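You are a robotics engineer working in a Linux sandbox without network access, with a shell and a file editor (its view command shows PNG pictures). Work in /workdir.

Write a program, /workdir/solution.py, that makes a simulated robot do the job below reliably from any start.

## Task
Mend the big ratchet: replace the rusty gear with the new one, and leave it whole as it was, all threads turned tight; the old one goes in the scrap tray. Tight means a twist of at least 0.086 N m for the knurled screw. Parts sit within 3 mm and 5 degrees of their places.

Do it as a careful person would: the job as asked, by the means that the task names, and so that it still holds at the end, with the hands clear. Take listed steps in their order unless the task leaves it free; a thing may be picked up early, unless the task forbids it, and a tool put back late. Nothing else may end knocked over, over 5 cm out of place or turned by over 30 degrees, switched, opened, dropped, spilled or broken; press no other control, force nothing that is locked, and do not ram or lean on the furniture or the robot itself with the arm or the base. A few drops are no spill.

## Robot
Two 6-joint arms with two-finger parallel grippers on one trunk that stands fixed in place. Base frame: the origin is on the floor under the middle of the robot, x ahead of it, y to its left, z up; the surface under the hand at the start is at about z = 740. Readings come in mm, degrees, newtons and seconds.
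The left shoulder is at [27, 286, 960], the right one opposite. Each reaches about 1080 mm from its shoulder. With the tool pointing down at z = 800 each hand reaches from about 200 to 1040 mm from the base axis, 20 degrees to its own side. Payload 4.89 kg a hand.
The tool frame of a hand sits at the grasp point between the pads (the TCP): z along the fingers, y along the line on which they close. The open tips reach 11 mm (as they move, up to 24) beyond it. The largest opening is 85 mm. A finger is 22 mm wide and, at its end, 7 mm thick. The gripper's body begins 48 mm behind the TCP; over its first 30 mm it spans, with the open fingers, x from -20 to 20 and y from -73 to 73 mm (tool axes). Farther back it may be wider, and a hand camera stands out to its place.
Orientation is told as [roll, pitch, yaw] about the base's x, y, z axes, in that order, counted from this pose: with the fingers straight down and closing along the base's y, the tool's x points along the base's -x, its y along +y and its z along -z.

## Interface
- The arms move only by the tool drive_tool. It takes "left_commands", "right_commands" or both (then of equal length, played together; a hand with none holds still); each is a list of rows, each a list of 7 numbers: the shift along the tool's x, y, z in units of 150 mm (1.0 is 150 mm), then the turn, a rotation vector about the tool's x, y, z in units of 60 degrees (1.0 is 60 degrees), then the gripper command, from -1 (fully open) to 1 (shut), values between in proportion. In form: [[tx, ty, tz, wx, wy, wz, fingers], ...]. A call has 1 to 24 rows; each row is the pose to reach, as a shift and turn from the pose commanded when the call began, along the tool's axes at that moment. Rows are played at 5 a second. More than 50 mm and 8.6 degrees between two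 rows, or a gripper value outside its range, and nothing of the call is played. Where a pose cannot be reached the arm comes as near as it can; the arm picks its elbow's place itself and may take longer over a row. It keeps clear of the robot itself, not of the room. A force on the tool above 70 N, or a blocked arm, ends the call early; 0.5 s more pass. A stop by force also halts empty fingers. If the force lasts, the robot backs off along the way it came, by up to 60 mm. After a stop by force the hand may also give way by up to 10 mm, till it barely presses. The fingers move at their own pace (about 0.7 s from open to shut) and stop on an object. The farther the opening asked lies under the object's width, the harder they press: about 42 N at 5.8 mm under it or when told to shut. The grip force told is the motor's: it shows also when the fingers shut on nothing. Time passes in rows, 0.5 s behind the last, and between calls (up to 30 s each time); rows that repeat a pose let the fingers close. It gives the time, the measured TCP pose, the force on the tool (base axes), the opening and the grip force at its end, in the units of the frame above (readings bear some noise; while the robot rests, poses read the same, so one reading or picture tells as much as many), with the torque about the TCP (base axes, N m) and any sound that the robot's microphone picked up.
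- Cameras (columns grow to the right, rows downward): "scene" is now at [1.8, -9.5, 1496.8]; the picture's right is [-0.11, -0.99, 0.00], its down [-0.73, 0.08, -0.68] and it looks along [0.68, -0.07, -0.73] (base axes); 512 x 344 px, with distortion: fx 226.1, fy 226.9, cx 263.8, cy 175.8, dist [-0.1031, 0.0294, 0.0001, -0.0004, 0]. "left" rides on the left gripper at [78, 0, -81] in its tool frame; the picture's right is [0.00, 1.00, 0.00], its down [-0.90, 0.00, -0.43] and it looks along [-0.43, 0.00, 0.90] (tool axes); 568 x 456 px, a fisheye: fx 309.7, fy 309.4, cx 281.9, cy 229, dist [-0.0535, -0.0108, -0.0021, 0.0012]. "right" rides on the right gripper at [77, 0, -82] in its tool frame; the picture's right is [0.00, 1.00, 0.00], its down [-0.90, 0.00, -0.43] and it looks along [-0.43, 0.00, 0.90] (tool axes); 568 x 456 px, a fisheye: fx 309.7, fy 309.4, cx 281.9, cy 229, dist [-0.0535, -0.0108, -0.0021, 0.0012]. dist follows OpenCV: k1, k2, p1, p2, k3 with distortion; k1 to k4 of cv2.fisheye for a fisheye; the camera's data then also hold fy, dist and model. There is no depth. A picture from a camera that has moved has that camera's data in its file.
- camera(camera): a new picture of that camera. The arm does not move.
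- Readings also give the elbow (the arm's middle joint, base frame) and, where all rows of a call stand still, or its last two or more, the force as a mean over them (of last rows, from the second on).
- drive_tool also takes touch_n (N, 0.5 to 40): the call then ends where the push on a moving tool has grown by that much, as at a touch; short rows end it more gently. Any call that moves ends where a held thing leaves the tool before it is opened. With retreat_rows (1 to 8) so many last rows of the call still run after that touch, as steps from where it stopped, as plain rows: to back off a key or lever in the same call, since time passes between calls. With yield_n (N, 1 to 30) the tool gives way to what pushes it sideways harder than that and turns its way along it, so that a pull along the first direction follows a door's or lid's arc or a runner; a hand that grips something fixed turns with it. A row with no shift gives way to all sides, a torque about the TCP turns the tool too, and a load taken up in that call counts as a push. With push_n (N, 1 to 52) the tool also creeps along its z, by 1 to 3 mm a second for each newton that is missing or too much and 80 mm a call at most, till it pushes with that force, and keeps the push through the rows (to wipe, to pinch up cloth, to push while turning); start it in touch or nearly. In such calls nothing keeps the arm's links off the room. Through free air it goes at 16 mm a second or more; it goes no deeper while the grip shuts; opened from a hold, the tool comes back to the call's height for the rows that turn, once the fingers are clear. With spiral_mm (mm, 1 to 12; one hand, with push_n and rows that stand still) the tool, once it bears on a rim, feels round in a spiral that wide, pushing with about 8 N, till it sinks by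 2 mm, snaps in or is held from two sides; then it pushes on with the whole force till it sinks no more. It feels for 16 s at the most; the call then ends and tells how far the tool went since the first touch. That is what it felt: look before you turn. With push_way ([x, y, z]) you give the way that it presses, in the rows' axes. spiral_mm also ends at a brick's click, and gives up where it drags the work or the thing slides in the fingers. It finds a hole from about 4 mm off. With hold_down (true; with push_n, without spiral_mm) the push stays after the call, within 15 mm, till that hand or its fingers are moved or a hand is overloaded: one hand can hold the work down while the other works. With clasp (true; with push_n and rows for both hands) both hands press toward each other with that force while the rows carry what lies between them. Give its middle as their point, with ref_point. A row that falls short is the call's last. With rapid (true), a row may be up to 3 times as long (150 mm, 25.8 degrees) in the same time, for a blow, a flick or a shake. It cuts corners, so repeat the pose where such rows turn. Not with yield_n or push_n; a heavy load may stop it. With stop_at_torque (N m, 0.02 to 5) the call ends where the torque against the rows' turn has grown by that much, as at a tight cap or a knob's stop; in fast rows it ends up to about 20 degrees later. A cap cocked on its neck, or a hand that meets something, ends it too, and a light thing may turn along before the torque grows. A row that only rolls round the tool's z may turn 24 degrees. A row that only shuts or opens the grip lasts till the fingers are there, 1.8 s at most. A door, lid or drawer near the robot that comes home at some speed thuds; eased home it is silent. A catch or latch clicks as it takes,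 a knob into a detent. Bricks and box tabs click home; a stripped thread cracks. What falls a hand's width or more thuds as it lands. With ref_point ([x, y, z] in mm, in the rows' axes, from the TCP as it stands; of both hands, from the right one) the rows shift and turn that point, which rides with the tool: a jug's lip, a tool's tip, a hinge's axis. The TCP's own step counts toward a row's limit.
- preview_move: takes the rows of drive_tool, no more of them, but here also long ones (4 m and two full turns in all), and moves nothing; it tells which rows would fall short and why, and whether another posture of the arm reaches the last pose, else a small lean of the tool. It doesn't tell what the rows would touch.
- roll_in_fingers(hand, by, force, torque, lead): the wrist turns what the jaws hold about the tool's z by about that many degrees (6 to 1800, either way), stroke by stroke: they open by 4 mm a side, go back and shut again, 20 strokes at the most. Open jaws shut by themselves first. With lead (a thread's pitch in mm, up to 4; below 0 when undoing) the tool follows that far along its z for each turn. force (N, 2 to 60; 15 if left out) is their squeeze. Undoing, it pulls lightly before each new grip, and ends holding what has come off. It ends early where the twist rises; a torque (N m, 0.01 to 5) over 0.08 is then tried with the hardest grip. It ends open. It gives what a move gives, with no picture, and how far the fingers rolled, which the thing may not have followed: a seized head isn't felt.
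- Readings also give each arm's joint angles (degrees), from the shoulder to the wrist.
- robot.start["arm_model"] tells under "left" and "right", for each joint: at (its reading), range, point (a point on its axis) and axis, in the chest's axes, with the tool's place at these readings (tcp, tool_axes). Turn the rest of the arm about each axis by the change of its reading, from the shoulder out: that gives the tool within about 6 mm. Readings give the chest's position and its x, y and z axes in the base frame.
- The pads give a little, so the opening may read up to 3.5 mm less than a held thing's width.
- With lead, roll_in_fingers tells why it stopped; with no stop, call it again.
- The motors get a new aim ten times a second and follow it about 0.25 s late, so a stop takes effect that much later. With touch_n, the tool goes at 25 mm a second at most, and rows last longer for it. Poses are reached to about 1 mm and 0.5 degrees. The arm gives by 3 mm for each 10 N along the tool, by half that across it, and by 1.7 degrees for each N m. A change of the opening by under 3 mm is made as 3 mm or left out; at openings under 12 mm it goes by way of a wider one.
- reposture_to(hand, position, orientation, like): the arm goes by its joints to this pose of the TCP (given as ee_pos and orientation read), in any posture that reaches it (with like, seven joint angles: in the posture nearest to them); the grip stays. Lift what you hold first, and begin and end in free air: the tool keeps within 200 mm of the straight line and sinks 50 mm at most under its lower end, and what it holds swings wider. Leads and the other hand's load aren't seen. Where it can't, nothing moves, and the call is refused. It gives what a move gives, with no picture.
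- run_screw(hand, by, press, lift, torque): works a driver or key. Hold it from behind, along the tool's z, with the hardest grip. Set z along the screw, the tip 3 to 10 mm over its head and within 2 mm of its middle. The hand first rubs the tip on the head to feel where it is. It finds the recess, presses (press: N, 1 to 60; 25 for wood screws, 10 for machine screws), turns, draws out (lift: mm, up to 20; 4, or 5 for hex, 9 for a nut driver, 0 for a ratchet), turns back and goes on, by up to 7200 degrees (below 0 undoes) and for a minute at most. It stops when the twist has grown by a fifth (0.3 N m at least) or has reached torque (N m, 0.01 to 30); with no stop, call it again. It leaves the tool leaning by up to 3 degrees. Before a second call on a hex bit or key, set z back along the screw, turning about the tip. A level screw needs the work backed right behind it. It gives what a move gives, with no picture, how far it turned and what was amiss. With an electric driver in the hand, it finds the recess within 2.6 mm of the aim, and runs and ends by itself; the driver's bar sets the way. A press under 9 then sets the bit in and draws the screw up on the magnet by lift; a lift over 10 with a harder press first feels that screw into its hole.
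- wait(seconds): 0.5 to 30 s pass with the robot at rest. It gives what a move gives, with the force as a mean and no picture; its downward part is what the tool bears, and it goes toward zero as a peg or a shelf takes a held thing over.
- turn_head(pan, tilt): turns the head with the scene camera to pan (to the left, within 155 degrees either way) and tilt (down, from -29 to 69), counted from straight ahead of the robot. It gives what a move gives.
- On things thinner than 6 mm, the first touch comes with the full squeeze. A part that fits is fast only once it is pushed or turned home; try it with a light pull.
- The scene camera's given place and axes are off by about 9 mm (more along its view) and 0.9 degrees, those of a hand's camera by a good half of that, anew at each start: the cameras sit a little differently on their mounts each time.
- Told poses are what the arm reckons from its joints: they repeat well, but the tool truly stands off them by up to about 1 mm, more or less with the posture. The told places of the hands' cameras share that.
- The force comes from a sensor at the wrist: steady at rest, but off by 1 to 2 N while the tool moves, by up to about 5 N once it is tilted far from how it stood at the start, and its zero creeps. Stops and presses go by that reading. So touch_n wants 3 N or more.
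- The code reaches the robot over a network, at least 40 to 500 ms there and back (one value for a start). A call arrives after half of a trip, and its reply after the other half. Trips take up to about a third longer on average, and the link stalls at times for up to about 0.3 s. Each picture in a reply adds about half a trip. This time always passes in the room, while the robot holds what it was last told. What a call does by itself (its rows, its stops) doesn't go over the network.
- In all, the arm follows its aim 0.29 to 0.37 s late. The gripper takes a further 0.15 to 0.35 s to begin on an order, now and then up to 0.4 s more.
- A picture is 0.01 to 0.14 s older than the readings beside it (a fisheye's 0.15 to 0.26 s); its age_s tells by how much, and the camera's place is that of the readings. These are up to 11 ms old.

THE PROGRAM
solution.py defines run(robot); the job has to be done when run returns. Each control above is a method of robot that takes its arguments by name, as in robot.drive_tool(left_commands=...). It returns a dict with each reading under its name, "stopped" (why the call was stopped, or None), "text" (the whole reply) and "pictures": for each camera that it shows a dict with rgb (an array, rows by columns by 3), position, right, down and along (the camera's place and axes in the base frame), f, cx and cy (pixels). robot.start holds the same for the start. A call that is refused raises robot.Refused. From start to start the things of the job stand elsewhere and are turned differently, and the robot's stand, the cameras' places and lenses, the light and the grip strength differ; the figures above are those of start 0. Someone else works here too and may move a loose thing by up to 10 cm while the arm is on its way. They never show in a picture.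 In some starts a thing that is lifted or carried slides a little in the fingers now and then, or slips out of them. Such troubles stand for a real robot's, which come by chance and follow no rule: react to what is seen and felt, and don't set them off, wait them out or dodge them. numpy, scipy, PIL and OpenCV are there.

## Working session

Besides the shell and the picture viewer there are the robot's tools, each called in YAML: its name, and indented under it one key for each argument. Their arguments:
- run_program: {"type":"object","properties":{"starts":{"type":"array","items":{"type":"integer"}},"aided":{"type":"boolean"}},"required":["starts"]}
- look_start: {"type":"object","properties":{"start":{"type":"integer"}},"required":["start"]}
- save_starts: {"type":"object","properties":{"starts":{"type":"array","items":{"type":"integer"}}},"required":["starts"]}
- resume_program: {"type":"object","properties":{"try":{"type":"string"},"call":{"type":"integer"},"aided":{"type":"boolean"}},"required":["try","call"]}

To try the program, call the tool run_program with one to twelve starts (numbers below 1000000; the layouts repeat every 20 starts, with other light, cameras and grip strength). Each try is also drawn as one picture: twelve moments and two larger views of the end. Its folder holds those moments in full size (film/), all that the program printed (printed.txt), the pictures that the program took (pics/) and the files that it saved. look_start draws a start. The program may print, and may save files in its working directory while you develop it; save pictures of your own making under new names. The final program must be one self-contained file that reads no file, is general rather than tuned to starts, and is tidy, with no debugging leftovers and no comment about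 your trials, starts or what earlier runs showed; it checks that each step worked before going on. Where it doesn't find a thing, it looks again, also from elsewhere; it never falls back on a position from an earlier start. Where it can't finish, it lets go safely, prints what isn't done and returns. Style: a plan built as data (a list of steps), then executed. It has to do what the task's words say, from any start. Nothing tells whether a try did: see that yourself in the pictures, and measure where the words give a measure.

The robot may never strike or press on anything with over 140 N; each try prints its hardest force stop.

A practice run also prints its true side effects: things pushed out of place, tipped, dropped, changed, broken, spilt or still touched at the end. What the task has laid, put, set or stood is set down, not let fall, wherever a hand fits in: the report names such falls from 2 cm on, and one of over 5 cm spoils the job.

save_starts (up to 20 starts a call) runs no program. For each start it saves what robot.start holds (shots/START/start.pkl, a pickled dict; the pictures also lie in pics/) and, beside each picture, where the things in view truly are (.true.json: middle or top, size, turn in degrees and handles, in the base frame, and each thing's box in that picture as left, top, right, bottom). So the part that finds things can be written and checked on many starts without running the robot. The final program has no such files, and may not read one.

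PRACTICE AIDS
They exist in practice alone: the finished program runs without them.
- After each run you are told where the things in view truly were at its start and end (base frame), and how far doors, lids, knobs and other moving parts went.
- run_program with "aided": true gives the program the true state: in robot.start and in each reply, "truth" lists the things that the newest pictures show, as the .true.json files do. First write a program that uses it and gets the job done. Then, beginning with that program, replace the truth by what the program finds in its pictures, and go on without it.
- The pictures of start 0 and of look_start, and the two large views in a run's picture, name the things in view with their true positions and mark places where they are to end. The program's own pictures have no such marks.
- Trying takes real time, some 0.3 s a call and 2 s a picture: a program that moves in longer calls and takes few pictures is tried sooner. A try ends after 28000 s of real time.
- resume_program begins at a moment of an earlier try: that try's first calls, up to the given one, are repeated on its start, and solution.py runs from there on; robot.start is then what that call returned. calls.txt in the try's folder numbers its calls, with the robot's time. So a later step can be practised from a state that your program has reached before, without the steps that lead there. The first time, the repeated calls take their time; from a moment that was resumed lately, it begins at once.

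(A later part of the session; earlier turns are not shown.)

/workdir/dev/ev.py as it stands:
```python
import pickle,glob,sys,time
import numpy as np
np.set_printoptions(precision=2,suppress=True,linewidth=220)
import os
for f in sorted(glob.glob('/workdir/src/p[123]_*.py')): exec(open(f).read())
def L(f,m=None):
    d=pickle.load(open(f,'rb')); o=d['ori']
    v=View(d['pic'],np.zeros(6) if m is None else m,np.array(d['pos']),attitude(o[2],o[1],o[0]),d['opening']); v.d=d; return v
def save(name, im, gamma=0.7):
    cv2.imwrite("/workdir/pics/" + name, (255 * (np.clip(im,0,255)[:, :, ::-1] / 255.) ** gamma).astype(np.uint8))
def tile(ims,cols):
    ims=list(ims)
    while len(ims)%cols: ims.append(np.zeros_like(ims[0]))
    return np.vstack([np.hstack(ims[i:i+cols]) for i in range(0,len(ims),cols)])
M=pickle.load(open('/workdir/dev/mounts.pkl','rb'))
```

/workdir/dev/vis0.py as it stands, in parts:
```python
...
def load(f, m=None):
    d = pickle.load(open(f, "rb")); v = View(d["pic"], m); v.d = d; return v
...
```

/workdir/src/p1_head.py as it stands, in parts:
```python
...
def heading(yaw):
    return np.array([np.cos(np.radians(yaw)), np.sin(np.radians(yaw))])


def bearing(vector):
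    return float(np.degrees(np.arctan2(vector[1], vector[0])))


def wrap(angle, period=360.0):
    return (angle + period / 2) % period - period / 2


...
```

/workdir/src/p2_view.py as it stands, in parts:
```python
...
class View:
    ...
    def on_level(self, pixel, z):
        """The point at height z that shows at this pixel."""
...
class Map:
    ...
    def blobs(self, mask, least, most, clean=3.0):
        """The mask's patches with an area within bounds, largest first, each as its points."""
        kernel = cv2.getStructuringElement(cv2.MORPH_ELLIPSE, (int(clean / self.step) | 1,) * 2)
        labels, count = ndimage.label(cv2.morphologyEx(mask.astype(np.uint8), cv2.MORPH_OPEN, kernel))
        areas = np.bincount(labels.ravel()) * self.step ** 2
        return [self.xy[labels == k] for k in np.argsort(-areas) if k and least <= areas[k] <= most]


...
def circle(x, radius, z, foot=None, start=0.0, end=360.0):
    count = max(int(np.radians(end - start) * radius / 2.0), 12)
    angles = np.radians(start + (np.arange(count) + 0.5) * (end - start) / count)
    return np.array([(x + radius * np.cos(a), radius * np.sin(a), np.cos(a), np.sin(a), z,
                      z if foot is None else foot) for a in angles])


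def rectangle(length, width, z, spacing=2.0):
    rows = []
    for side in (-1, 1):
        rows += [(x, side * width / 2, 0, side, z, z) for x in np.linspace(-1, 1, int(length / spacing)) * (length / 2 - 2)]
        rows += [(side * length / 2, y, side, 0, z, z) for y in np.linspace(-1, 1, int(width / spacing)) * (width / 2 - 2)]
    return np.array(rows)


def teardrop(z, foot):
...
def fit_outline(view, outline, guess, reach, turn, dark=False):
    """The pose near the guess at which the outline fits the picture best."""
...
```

View /workdir/pics/m.png

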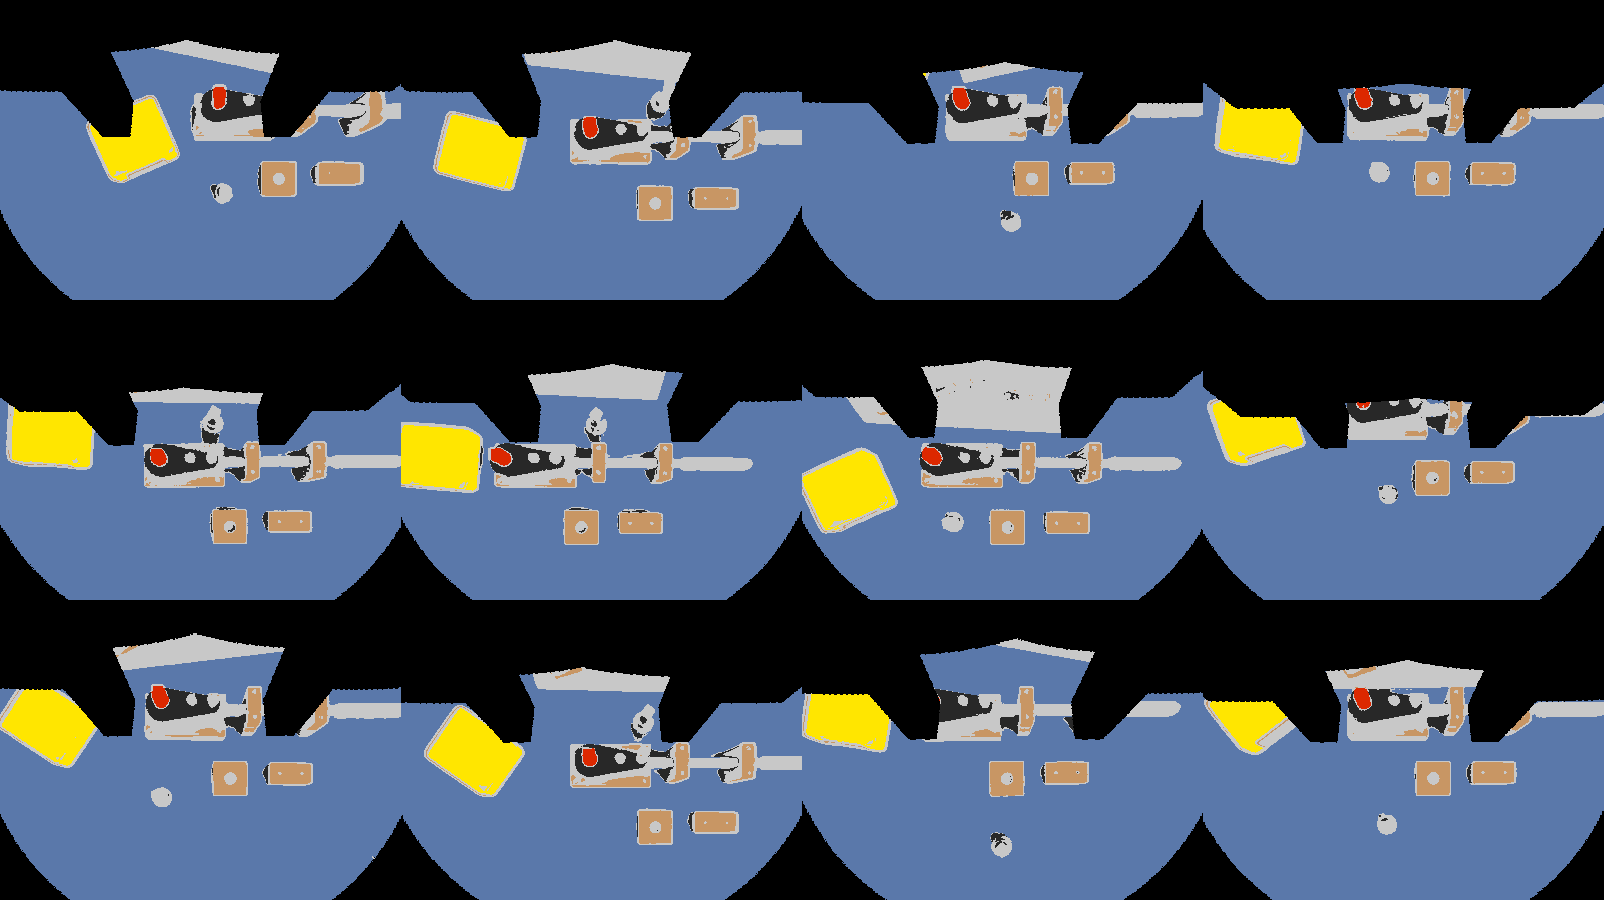

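```bash
cd /workdir; cat > src/p3_find.py <<'E'


# ---------------------------------------------------------------------------- finding things

COVER_OUTLINE = teardrop(PLATE, 0.0)
BLOCK_OUTLINE = rectangle(84.0, 40.0, 0.0)
SQUARE_OUTLINE = rectangle(SQUARE, SQUARE, 0.0, 1.0)
HEAD_OUTLINE = circle(0.0, HEAD_WIDTH / 2, 0.0)


def whole_map(view, z):
    return Map(view, view.on_level(view.centre, z), z, 1.2 * (view.place[2] - z), 2.0)


def extent(patch):
    """A patch's middle, the bearing of its long side, its length and its width."""
    middle, (length, width), yaw = cv2.minAreaRect(patch.astype(np.float32))
    return np.array(middle), yaw + 90 * (width > length), max(length, width), min(length, width)


def best_of(fits, least):
    return max((fit for fit in fits if fit.score >= least), key=lambda fit: fit.score, default=None)


def find_ratchet(view):
    """The closed ratchet: the rusty square with the black cover round it."""
    plan, fits = whole_map(view, GEAR_SEAT + GEAR_HEIGHT), []
    for patch in plan.blobs(plan.rust, 250, 2500):
        axis = patch.mean(0)
        tail = Map(view, axis, BODY_TOP + PLATE, 90, 2.0)
        if tail.black.any():
            guess = Pose(axis, bearing(tail.xy[tail.black].mean(0) - axis), BODY_TOP)
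            fits.append(fit_outline(view, COVER_OUTLINE, guess, 18, 22, dark=True))
    return best_of(fits, 0.36)


def find_cover(view):
    """The cover, lying on the table."""
    plan, fits = whole_map(view, TABLE + PLATE), []
    for patch in plan.blobs(ndimage.binary_fill_holes(plan.black), 4000, 9500, clean=9):
        middle, yaw, _, _ = extent(patch)
        yaw += 180 * ((patch.mean(0) - middle) @ heading(yaw) > 0)
        fits.append(fit_outline(view, COVER_OUTLINE, Pose(middle - 37 * heading(yaw), yaw, TABLE), 12, 14, dark=True))
    return best_of(fits, 0.42)


def find_block(view):
    """The wooden block that has two holes for the screws."""
    plan, fits = whole_map(view, BLOCK_TOP), []
    for patch in plan.blobs(ndimage.binary_fill_holes(plan.wood), 2300, 5500):
        middle, yaw, length, width = extent(patch)
        if 76 < length < 115 and 34 < width < 62:
            fits.append(fit_outline(view, BLOCK_OUTLINE, Pose(middle, wrap(yaw + 90, 180) - 90, BLOCK_TOP), 10, 8))
    return best_of(fits, 0.4)


def block_holes(block):
    return [block.xy + side * BLOCK_HOLE * heading(block.yaw) for side in (-1, 1)]


def find_tray(view):
    """The yellow tray, if all of it is in view."""
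    plan = whole_map(view, TRAY_RIM)
    for patch in plan.blobs(ndimage.binary_fill_holes(plan.tray), 13000, 26000):
        middle, yaw, length, width = extent(patch)
        if 125 < length < 175 and 108 < width < 155:
            return Pose(middle, yaw, TRAY_FLOOR)
    return None


def gear_candidates(view):
    """Places where something grey of a gear's size stands by itself, the likeliest first."""
    plan = whole_map(view, TABLE + GEAR_RIM)
    apart = np.hypot(*np.mgrid[-20:21, -20:21]) * plan.step
    grey = plan.seen & ~plan.table & (plan.yellow < 0.33) & (plan.light < 0.4)
    share = lambda mask, zone: cv2.filter2D(mask.astype(np.float32), -1, (zone / zone.sum()).astype(np.float32))
    score = share(grey, apart < 19) ** 2 * share(plan.table | plan.wood, (apart > 27) & (apart < 38))
    peaks = (score == ndimage.maximum_filter(score, 21)) & (score > 0.35)
    return sorted((Pose(xy, 0.0, TABLE + GEAR_HEIGHT, s) for xy, s in zip(plan.xy[peaks], score[peaks])),
                  key=lambda pose: -pose.score)
E
cd dev; cat > t7.py <<'E'
from ev import *
for s in ['20','21','22','23','25','26','27','28','29','30','31','32']:
    v=L(f'../runs/012_start{s}/survey.pkl'); k=v.d['known']; t=time.time()
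    def e(p,n): return None if p is None else np.array([*(p.xy-k[n]['centre'][:2]),wrap(p.yaw-k[n]['yaw'],180),p.score])
    print(s,'rat',e(find_ratchet(v),'rusty gear'),'blk',e(find_block(v),'screw block'),'cov',find_cover(v) is not None,'tray',e(find_tray(v),'scrap tray'),'gear',[e(p,'new gear')[[0,1,3]] for p in gear_candidates(v)],round(time.time()-t,1))
    w=L(f'../runs/012_start{s}/new0.pkl',M[s]); 
    print('      near',[e(p,'new gear')[[0,1,3]] for p in gear_candidates(w)], [e(find_block(L(f'../runs/012_start{s}/cal{i}.pkl',M[s])),'screw block') for i in range(5)])
E
python3 t7.py
```

```text
20 rat None blk [ 2.76  2.54 -0.55  0.49] cov False tray None gear [array([5.82, 3.58, 0.97]), array([ 163.82, -338.42,    0.42])] 0.9
      near [array([-0.13, -0.75,  0.99])] [array([-0.1 , -0.17, -0.24,  0.62]), array([ 0.05, -0.19, -0.16,  0.68]), array([ 0.12, -0.42, -0.24,  0.66]), array([-0.17, -0.27, -0.24,  0.64]), array([ 0.67, -0.15, -0.31,  0.7 ])]
21 rat [ 2.29 -5.38 -0.39  0.39] blk [-0.89 -7.74 -0.63  0.53] cov False tray [  1.07 -11.76  -0.04   1.  ] gear [array([ -69.61, -238.  ,    0.55]), array([ -69.61, -236.  ,    0.55]), array([-7.61,  6.  ,  0.38])] 0.9
      near [array([1.05, 1.39, 0.96]), array([-60.95,   1.39,   0.48]), array([ -74.95, -194.61,    0.36])] [array([-0.28,  0.18, -0.63,  0.64]), array([-0.31, -0.09, -0.24,  0.69]), array([-0.06, -0.14, -0.24,  0.69]), array([-0.2 ,  0.15, -0.39,  0.67]), array([ 0.  ,  0.15, -0.16,  0.72])]
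22 rat None blk [-4.59 -8.17  0.16  0.57] cov False tray None gear [array([-4.93, -3.45,  1.  ]), array([ 213.07, -377.45,    0.49]), array([ 213.07, -267.45,    0.39])] 1.0
      near [array([-0.08,  1.69,  0.99])] [array([-0.57,  0.25,  0.16,  0.65]), array([-0.38,  0.29,  0.24,  0.72]), array([-0.2 , -0.01,  0.16,  0.72]), array([-0.63,  0.31,  0.24,  0.69]), array([0.1 , 0.46, 0.24, 0.73])]
23 rat None blk [-1.08  3.56 -0.63  0.54] cov False tray [ -5.81 -22.36  -1.46   1.  ] gear [array([ 0.26, -3.04,  1.  ]), array([ 112.26, -329.04,    0.43]), array([ 108.26, -113.04,    0.43]), array([ 114.26, -407.04,    0.42]), array([ 112.26, -383.04,    0.41])] 0.9
      near [array([1.91, 0.4 , 0.95])] [array([ 0.64, -0.49, -0.63,  0.67]), array([ 0.49, -0.42, -0.39,  0.72]), array([ 0.47, -0.45, -0.63,  0.7 ]), array([ 0.58, -0.4 , -0.47,  0.7 ]), array([ 0.71, -0.35, -0.47,  0.73])]
25 rat None blk [-0.46  6.87 -0.16  0.58] cov False tray [ -7.96 -14.78   0.19   1.  ] gear [array([-6.16,  2.81,  0.77]), array([-6.16,  4.81,  0.77]), array([ -82.16, -245.19,    0.49]), array([ -82.16, -293.19,    0.47]), array([ -82.16, -291.19,    0.47]), array([ -82.16, -335.19,    0.46]), array([ -78.16, -161.19,    0.44]), array([-84.16, -39.19,   0.42])] 0.9
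      near [array([ 0.11, -0.86,  0.88]), array([-65.89, -40.86,   0.45])] [array([ 0.15, -0.1 ,  0.24,  0.66]), array([ 0.12, -0.11,  0.31,  0.71]), array([ 0.4 , -0.51,  0.24,  0.68]), array([ 0.19, -0.04,  0.24,  0.68]), array([0.79, 0.08, 0.24, 0.73])]
26 rat [-0.33 -1.81 -0.16  0.42] blk [-2.08 -2.94 -0.24  0.63] cov False tray [ -1.09 -12.85  -1.19   1.  ] gear [array([-2.16, -2.2 ,  0.78]), array([ -78.16, -286.2 ,    0.5 ]), array([ -78.16, -194.2 ,    0.49]), array([ -78.16, -256.2 ,    0.46]), array([ -78.16, -254.2 ,    0.46]), array([ -78.16, -252.2 ,    0.46]), array([ -74.16, -104.2 ,    0.43]), array([-76.16,  23.8 ,   0.4 ])] 0.9
      near [array([-0.42,  0.54,  1.  ]), array([-66.42,  24.54,   0.42]), array([ -82.42, -187.46,    0.41])] [array([-0.57,  0.16, -0.48,  0.66]), array([-0.31, -0.05, -0.39,  0.72]), array([-0.16, -0.03, -0.47,  0.71]), array([-0.43,  0.23, -0.24,  0.69]), array([ 0.13, -0.07, -0.24,  0.74])]
27 rat [ 0.64  0.43 -0.1   0.39] blk [ 2.27  5.18 -0.08  0.62] cov False tray [  1.74 -12.07  -1.04   1.  ] gear [array([1.83, 0.72, 1.  ]), array([ 115.83, -375.28,    0.51]), array([ 115.83, -373.28,    0.51]), array([ 115.83, -371.28,    0.51]), array([ 115.83, -369.28,    0.51]), array([ 115.83, -367.28,    0.51]), array([ 117.83, -323.28,    0.5 ]), array([ 117.83, -231.28,    0.44]), array([ 117.83, -109.28,    0.43])] 0.9
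      near [array([-0.54, -1.16,  0.99])] [array([-0.22, -0.59, -0.31,  0.67]), array([-0.29, -0.29, -0.39,  0.71]), array([-0.27, -0.8 , -0.38,  0.71]), array([-0.36, -0.51, -0.24,  0.7 ]), array([ 0.49, -0.78, -0.31,  0.74])]
28 rat None blk [-0.85  0.72 -0.08  0.54] cov False tray [-11.21 -18.92   0.06   1.  ] gear [array([-0.97, -5.33,  0.89]), array([149.03, -97.33,   0.4 ]), array([ 159.03, -393.33,    0.39]), array([ 159.03, -311.33,    0.37])] 0.9
      near [array([-0.17,  0.35,  0.99])] [array([ 0.13, -0.35,  0.31,  0.63]), array([-0.12, -0.12,  0.24,  0.69]), array([-0.03, -0.67,  0.16,  0.69]), array([-0.06, -0.29,  0.47,  0.67]), array([ 0.47, -0.38,  0.08,  0.7 ])]
29 rat [ 9.69  0.53 -0.47  0.39] blk [ 5.85 -1.42 -0.47  0.58] cov False tray [ 2.12 -6.53 -0.69  1.  ] gear [array([6.39, 1.19, 1.  ]), array([ 168.39, -144.81,    0.43])] 0.9
      near [array([-0.31, -0.56,  0.98])] [array([ 0.44, -0.12, -0.55,  0.67]), array([ 0.33,  0.13, -0.47,  0.71]), array([ 0.27, -0.09, -0.39,  0.69]), array([ 0.32, -0.18, -0.24,  0.7 ]), array([ 0.61, -0.13, -0.47,  0.74])]
30 rat [-6.49  3.8   0.7   0.41] blk [-5.55  4.02  0.    0.57] cov False tray [-11.94  -6.61   0.01   1.  ] gear [array([-9.33,  3.49,  0.82]), array([ -87.33, -310.51,    0.46]), array([ -87.33, -308.51,    0.46]), array([ -87.33, -242.51,    0.45]), array([-83.33, -36.51,   0.39])] 0.9
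      near [array([-0.69,  0.39,  0.96]), array([-70.69, -33.61,   0.44])] [array([-0.72, -0.01, -0.08,  0.66]), array([-0.57,  0.08,  0.  ,  0.7 ]), array([-0.46, -0.12, -0.08,  0.68]), array([-0.57,  0.05,  0.  ,  0.68]), array([-0.06,  0.09,  0.  ,  0.72])]
31 rat None blk [-4.26 -0.78  0.39  0.64] cov False tray None gear [array([-3.89,  1.42,  0.99]), array([ 262.11, -324.58,    0.42]), array([252.11, -16.58,   0.41]), array([264.11, -90.58,   0.38])] 0.5
      near [array([0.44, 0.18, 1.  ])] [array([-0.19,  0.46,  0.55,  0.69]), array([-0.14,  0.67,  0.62,  0.72]), array([-0.17,  0.56,  0.47,  0.71]), array([-0.16,  0.42,  0.55,  0.72]), array([0.17, 0.53, 0.63, 0.75])]
32 rat None blk [ 0.03 -5.59  0.39  0.57] cov False tray None gear [array([-0.21, -4.41,  1.  ]), array([ 213.79, -106.41,    0.41])] 0.9
      near [array([1.32, 0.11, 0.99])] [array([ 0.75, -0.31,  0.24,  0.67]), array([ 0.72, -0.15,  0.16,  0.7 ]), array([ 0.73, -0.33,  0.  ,  0.71]), array([ 0.62, -0.26,  0.31,  0.68]), array([ 1.01, -0.18,  0.24,  0.73])]
```

```bash
cd /workdir/dev; cat > t8.py <<'E'
from ev import *
import json
for s in range(20):
    k={}
    for f in glob.glob(f'../shots/{s}/pics/*.true.json'):
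        d=json.load(open(f)); d=d['things'] if isinstance(d,dict) else d
        for t in d:
            if 'centre' in t: k[t['name']]=t
    st=pickle.load(open(f'../shots/{s}/start.pkl','rb'))
    l=k['leaflet']; n=heading(l['yaw']+90); u=heading(l['yaw']); foot=np.array(l['centre'][:2])-96.5*n
    o=''
    for nm in ('rusty gear','new gear','scrap tray'):
        if nm in k:
            d=np.array(k[nm]['centre'][:2])-foot; o+=' %s %s gap %4.0f along %4.0f |'%(nm[:5],np.array(k[nm]['centre'][:2]).astype(int),-d@n,d@u)
    print(s,o,round(l['yaw']),np.round(st['left_ee_pos']),np.round(st['right_ee_pos']),np.round(st['right_orientation']))
print([k for k in st])
print(st['text'][-700:])
E
python3 t8.py; grep -h "spiral\|felt" ../runs/*/printed.txt | head -8
```

```text
spiral t 499.4 pos [680.7 -93.5 828.2] ori [0.6, -0.1, 140.7] F [-0.1 -0.3  0.6] T [0. 0. 0.] open 16.7 ff 36.6 stop stopped in row 3 (right hand): it sank and bears again, or is held from two sides; the commanded pose is now the measured oneTraceback (most recent call last):
  File "/workdir/dev/t8.py", line 10, in <module>
    l=k['leaflet']; n=heading(l['yaw']+90); u=heading(l['yaw']); foot=np.array(l['centre'][:2])-96.5*n
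      ~^^^^^^^^^^^
KeyError: 'leaflet'
```

```bash
cd /workdir/dev; ls ../shots/0 ../shots/0/pics; find ../shots/0 -name "*.true.json" | head -3; sed -i "s#glob.glob(f'../shots/{s}/pics/\*.true.json')#glob.glob(f'../shots/{s}/**/*.true.json',recursive=True)#" t8.py; python3 t8.py
```

```text
../shots/0:
pics
start.pkl

../shots/0/pics:
000_left.json
000_left.png
000_left.true.json
000_right.json
000_right.png
000_right.true.json
000_scene.json
000_scene.png
000_scene.true.json
../shots/0/pics/000_scene.true.json
../shots/0/pics/000_right.true.json
../shots/0/pics/000_left.true.jsonTraceback (most recent call last):
  File "/workdir/dev/t8.py", line 10, in <module>
    l=k['leaflet']; n=heading(l['yaw']+90); u=heading(l['yaw']); foot=np.array(l['centre'][:2])-96.5*n
      ~^^^^^^^^^^^
KeyError: 'leaflet'
```

```bash
cd /workdir/dev; head -c 600 ../shots/0/pics/000_scene.true.json; sed -i "s#if 'centre' in t: k\[t\['name'\]\]=t#t['centre']=t.get('centre') or t.get('middle') or t.get('top'); k[t['name']]=t#; s#    l=k\['leaflet'\]#    if 'leaflet' not in k: print(s,list(k)); continue\n    l=k['leaflet']#" t8.py; python3 t8.py
```

```text
{"time_s": 0.0, "things": [{"name": "new gear", "centre": [573.0, -103.0, 771.0], "size": [42.0, 42.0, 63.0], "yaw": -9.0, "tilt": 0, "foot_top_z": [740.0, 803.0], "box": [263, 187, 274, 202]}, {"name": "ratchet cover", "centre": [730.0, -127.0, 797.0], "size": [134.0, 60.0, 14.0], "yaw": -90.0, "tilt": 0, "foot_top_z": [790.0, 804.0], "box": [254, 158, 284, 168]}, {"name": "knurled screw", "centre": [730.0, -143.0, 796.0], "size": [17.0, 17.0, 25.0], "yaw": -90.0, "tilt": 0, "foot_top_z": [784.0, 809.0]}, {"name": "knurled screw", "centre": [730.0, -180.0, 796.0], "size": [17.0, 17.0, 25.0], 0 ['new gear', 'ratchet cover', 'knurled screw',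 'rusty gear', 'scrap', 'screw block', 'scrap tray', 'gear block']
1  rusty [680 -40] gap  151 along  -57 | new g [ 755 -177] gap   62 along   71 | scrap [654 181] gap  200 along -275 | -96 [ 667.  213. 1011.] [ 642. -334. 1035.] [0. 0. 0.]
2 ['new gear', 'ratchet cover', 'knurled screw', 'rusty gear', 'scrap', 'screw block', 'gear block']
3 ['new gear', 'ratchet cover', 'knurled screw', 'rusty gear', 'scrap', 'scrap tray', 'screw block', 'gear block']
4  rusty [680 -40] gap  144 along -156 | new g [579 -31] gap  246 along -165 | scrap [698 128] gap  126 along -324 | -90 [ 648.  214. 1074.] [ 672. -291. 1080.] [0. 0. 0.]
5  rusty [630  10] gap  135 along -108 | new g [711 -86] gap   53 along  -13 | scrap [691 235] gap   78 along -334 | -91 [ 605.  197. 1014.] [ 615. -342. 1008.] [0. 0. 0.]
6  rusty [630 110] gap  155 along  -71 | new g [709 -50] gap   71 along   86 | scrap [642 264] gap  149 along -226 | -92 [ 578.  288. 1107.] [ 596. -194. 1048.] [0. 0. 0.]
7  rusty [630  60] gap   84 along  -38 | new g [516  37] gap  196 along   -9 | scrap [576 247] gap  147 along -222 | -93 [ 577.  310. 1108.] [ 618. -226. 1050.] [0. 0. 0.]
8 ['new gear', 'ratchet cover', 'knurled screw', 'rusty gear', 'scrap', 'scrap tray', 'screw block', 'gear block']
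9 ['new gear', 'ratchet cover', 'knurled screw', 'rusty gear', 'scrap', 'screw block', 'gear block', 'scrap tray']
10 ['new gear', 'ratchet cover', 'knurled screw', 'rusty gear', 'scrap', 'scrap tray', 'screw block', 'gear block']
11 ['new gear', 'ratchet cover', 'knurled screw', 'rusty gear', 'scrap', 'screw block', 'gear block', 'scrap tray']
12  rusty [730  10] gap   67 along -133 | new g [512 -26] gap  286 along -101 | scrap [745 234] gap   48 along -357 | -89 [ 537.  162. 1109.] [ 650. -262. 1070.] [0. 0. 0.]
13 ['new gear', 'ratchet cover', 'knurled screw', 'rusty gear', 'scrap', 'scrap tray', 'screw block', 'gear block']
14 ['new gear', 'ratchet cover', 'knurled screw', 'rusty gear', 'scrap', 'scrap tray', 'screw block', 'gear block']
15 ['new gear', 'ratchet cover', 'knurled screw', 'rusty gear', 'scrap', 'screw block', 'scrap tray', 'gear block']
16 ['new gear', 'ratchet cover', 'knurled screw', 'rusty gear', 'scrap', 'screw block', 'scrap tray', 'gear block']
17 ['new gear', 'ratchet cover', 'knurled screw', 'rusty gear', 'scrap', 'gear block', 'screw block']
18 ['new gear', 'ratchet cover', 'knurled screw', 'rusty gear', 'scrap', 'scrap tray', 'screw block', 'gear block']
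19  rusty [730  60] gap  141 along  -50 | new g [567  46] gap  301 along  -17 | scrap [626 275] gap  271 along -251 | -97 [ 605.  270. 1071.] [ 695. -265. 1017.] [0. 0. 0.]
['stopped', 'text', 'time', 'left_ee_pos', 'left_orientation', 'left_contact_force', 'left_ft_torque', 'left_opening', 'left_finger_force', 'left_joint angles', 'left_elbow', 'right_ee_pos', 'right_orientation', 'right_contact_force', 'right_ft_torque', 'right_opening', 'right_finger_force', 'right_joint angles', 'right_elbow', 'chest position', 'chest axes', 'head pan, tilt', 'pictures', 'arm_model']
time: 0.0
left_ee_pos: [605.2, 269.7, 1071.4]
left_orientation: [0.0, 0.0, 0.0]
left_contact_force: [0.0, 0.0, 0.0]
left_ft_torque: [0.0, 0.0, 0.0]
left_opening: 85.3
left_finger_force: 0.1
left_joint angles: [1.7, 8.5, 0.0, 91.3, 99.8, 90.0, 1.7]
left_elbow: [122.9, 411.0, 1380.1]
right_ee_pos: [694.8, -264.6, 1017.0]
right_orientation: [0.0, 0.0, 0.0]
right_contact_force: [0.0, 0.0, 0.0]
right_ft_torque: [0.0, 0.0, 0.0]
right_opening: 85.3
right_finger_force: 0.1
right_joint angles: [1.9, 22.0, 0.0, 82.0, 104.1, 90.0, 1.9]
right_elbow: [219.0, -408.0, 1353.8]
chest position: [0.0, -0.1, 960.1]
chest axes: [[1.0, 0.0, 0.0], [0.0, 1.0, 0.0], [0.0, 0.0, 1.0]]
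head pan, tilt: [12.3, 49.4]
```

```bash
cd /workdir; python3 -c "
import pickle
st=pickle.load(open('shots/6/start.pkl','rb'))
for j in st['arm_model']['right']['joints'] if 'joints' in st['arm_model']['right'] else [st['arm_model']['right']]: print(j)
"; grep -h -o "stop stopped.*" runs/*/printed.txt | sed 's/row [0-9]*/row N/' | cut -c1-260 | sort | uniq -c | sort -rn | head -20; grep -h -o "joints allow[^|]*" runs/*/printed.txt | sort | uniq -c | sort -rn | head -5; cat dev/e9.py; tail -30 runs/011_start4/printed.txt | cut -c1-200
```

```text
{'at': [9.6, 11.36, 0.0, 91.51, 102.85, 90.0, 9.58], 'range': [[-170.0, 170.0], [-95.0, 112.0], [0.0, 0.0], [2.0, 164.0], [-66.0, 273.0], [-170.0, 170.0], [-175.0, 175.0]], 'point': [[60.0, -420.0, 0.0], [37.0, -283.9, 0.0], [37.0, -283.9, 0.0], [141.3, -399.1, 416.7], [518.2, -335.4, 329.4], [497.0, -210.2, 329.4], [595.5, -193.5, 229.4]], 'axis': [[0.0, 0.0, 1.0], [-0.1668, 0.986, 0.0], [0.0, 0.0, 0.0], [-0.1668, 0.986, 0.0], [0.1668, -0.986, 0.0], [-0.986, -0.1668, 0.0002], [-0.0002, 0.0, -1.0]], 'slides': [False, False, False, False, False, False, False], 'tcp': [595.5, -193.5, 87.3], 'tool_axes': [[-1.0, -0.0003, 0.0002], [-0.0003, 1.0, 0.0], [-0.0002, 0.0, -1.0]]}
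     21 stop stopped in row N (right hand): the force on the tool changed by as much as was asked; the commanded pose now lies on the row's line, as far along as the tool got
      1 stop stopped in row N (right hand): the torque grew by the amount asked; the commanded pose is now the measured one
      1 stop stopped in row N (right hand): it sank and bears again, or is held from two sides; the commanded pose is now the measured one
      1 stop stopped in row N (left hand): the force on the tool changed by as much as was asked; the commanded pose now lies on the row's line, as far along as the tool got
      6 joints allow a turn about the tool's z of: [150.0, -200.0] 
      5 joints allow a turn about the tool's z of: [10.0, -330.0]
      2 joints allow a turn about the tool's z of: [150.0, -190.0]
      1 joints allow a turn about the tool's z of: [50.0, -300.0] 
      1 joints allow a turn about the tool's z of: [290.0, -50.0] 
def run(robot):
    a = Arm(robot, "right"); Z = np.array([0, 0, 1.])
    S = np.array([680, -93, 0.])
    def sy():
        t = [x for x in thing(a.r["truth"], "knurled screw") if x["centre"][0] > 600][0]
        return t["yaw"]
    def spin(y1, z=821, step=23.5, hold=0, **kw):
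        y0 = a.ori[2]
        n = int(np.ceil(abs(y1 - y0) / step))
        a.drive([(S + z * Z, rot(0, 0, y0 + (y1 - y0) * min(i, n) / n), a.g) for i in range(1, n + 1 + hold)], **kw)
    def rep(tag): print(tag, "t", a.r["time"], "tool", a.ori[2], "screw", sy(), "Tz", a.torque[2], "F", a.force, "ff", a.ff, extra(a.r)[58:150])
    for step, tq in ((23.5, 0.08), (23.5, 0.12), (23.5, 0.2), (23.5, 0.3), (6, 0.08), (6, 0.12), (6, 0.16), (6, 0.25), (23.5, 1.0)):
        spin(-30, step=step, stop_at_torque=tq); rep("tight %s %s" % (step, tq))
        s = sy()
        spin(a.ori[2] + (-40 - s), step=10); rep("   back")
        a.move(opening=25, hold=2); spin(100); a.move(opening=0, hold=2)
    for tq in (0.1, 0.2):
        a.move(opening=25, hold=2)
        r = robot.roll_in_fingers(hand="right", by=200, lead=1.0, force=30, torque=tq); a.take(r); a.sync(); rep("roll %s" % tq); print(extra(r), a.pos)
        a.move(S + 821 * Z); spin(0); a.move(opening=0, hold=2); spin(-40 - sy(), step=10); rep("   back"); a.move(opening=25, hold=2); spin(100)
tight 23.5 0.08 t 584.6 tool 58.8 screw -76.0 Tz -0.07 F [-1.4  0.3  0.1] ff 36.7 130.0] | stopped in row 4 (right hand): the torque grew by the amount asked; the commanded p
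   back t 586.1 tool 95.4 screw -40.0 Tz -0.02 F [-4.3 -3.   0.5] ff 37.0 90.0]
tight 23.5 0.12 t 592.8 tool 54.4 screw -81.0 Tz -0.11 F [-1.  -0.4  0.8] ff 37.2 130.0] | stopped in row 4 (right hand): the torque grew by the amount asked; the commanded p
   back t 594.5 tool 96.0 screw -40.0 Tz -0.02 F [ 0.3  3.1 -0.2] ff 36.3 90.0]
tight 23.5 0.2 t 600.5 tool 39.7 screw -74.0 Tz -0.02 F [-0.2  0.7  0.8] ff 36.4 150.0] | stopped in row 5 (right hand): the torque grew by the amount asked; the commanded p
   back t 602.1 tool 75.8 screw -38.0 Tz -0.01 F [-0.1  0.3 -0.2] ff 37.0 110.0]
tight 23.5 0.3 t 609.5 tool -27.5 screw -92.0 Tz 0.13 F [ 0.  -0.1  0.2] ff 36.6 220.0]
   back t 611.4 tool 26.5 screw -44.0 Tz 0.0 F [ 0.   0.1 -0.4] ff 36.7 160.0]
tight 6 0.08 t 618.7 tool 68.9 screw -77.0 Tz -0.1 F [ 0.4  0.4 -0.2] ff 36.8 120.0] | stopped in row 8 (right hand): the torque grew by the amount asked; the commanded p
   back t 620.2 tool 106.3 screw -40.0 Tz -0.03 F [ 0.  -0.2  0. ] ff 36.9 80.0]
tight 6 0.12 t 627.1 tool 58.8 screw -78.0 Tz -0.1 F [-0.3  0.1  0.4] ff 36.5 130.0] | stopped in row 8 (right hand): the torque grew by the amount asked; the commanded p
   back t 628.7 tool 97.0 screw -40.0 Tz -0.01 F [-0.2  0.   0. ] ff 36.9 90.0]
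tight 6 0.16 t 635.5 tool 53.0 screw -82.0 Tz -0.14 F [ 0.6 -0.2 -0.1] ff 37.4 130.0] | stopped in row 9 (right hand): the torque grew by the amount asked; the commanded p
   back t 637.2 tool 95.4 screw -39.0 Tz -0.02 F [-0.1  0.3 -0.3] ff 36.2 90.0]
tight 6 0.25 t 648.2 tool -29.3 screw -90.0 Tz 0.19 F [-0.8 -0.3 -0.3] ff 36.6 220.0]
   back t 650.0 tool 21.0 screw -48.0 Tz -0.01 F [0.  0.3 0.1] ff 36.7 170.0]
tight 23.5 1.0 t 657.2 tool -29.5 screw -91.0 Tz 0.2 F [ 0.1 -0.2  0. ] ff 36.3 220.0]
   back t 659.2 tool 21.7 screw -49.0 Tz -0.01 F [ 0.3  0.2 -0.2] ff 36.6 170.0]
roll 0.1 t 679.6 tool 97.8 screw -82.0 Tz -0.01 F [ 0.  -0.2 -0.5] ff 0.2 the wrist rose to the torque asked for
fingers rolled: 29.0 | strokes: 2 | stopped: the twist at the wrist rose to the torque asked for [679.9 -92.9 821. ]
   back t 686.0 tool 41.9 screw -40.0 Tz -0.03 F [-0.1  0.4 -0.3] ff 36.6 150.0]
roll 0.2 t 706.7 tool 64.5 screw -88.0 Tz -0.01 F [-0.3 -0.1 -0.2] ff 0.0 the wrist rose to the torque asked for
fingers rolled: 52.0 | strokes: 2 | stopped: the twist at the wrist rose to the torque asked for [679.6 -93.5 821.4]
   back t 712.5 tool 48.1 screw -43.0 Tz -0.03 F [ 0.2 -0.4 -0.3] ff 36.5 140.0]
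```

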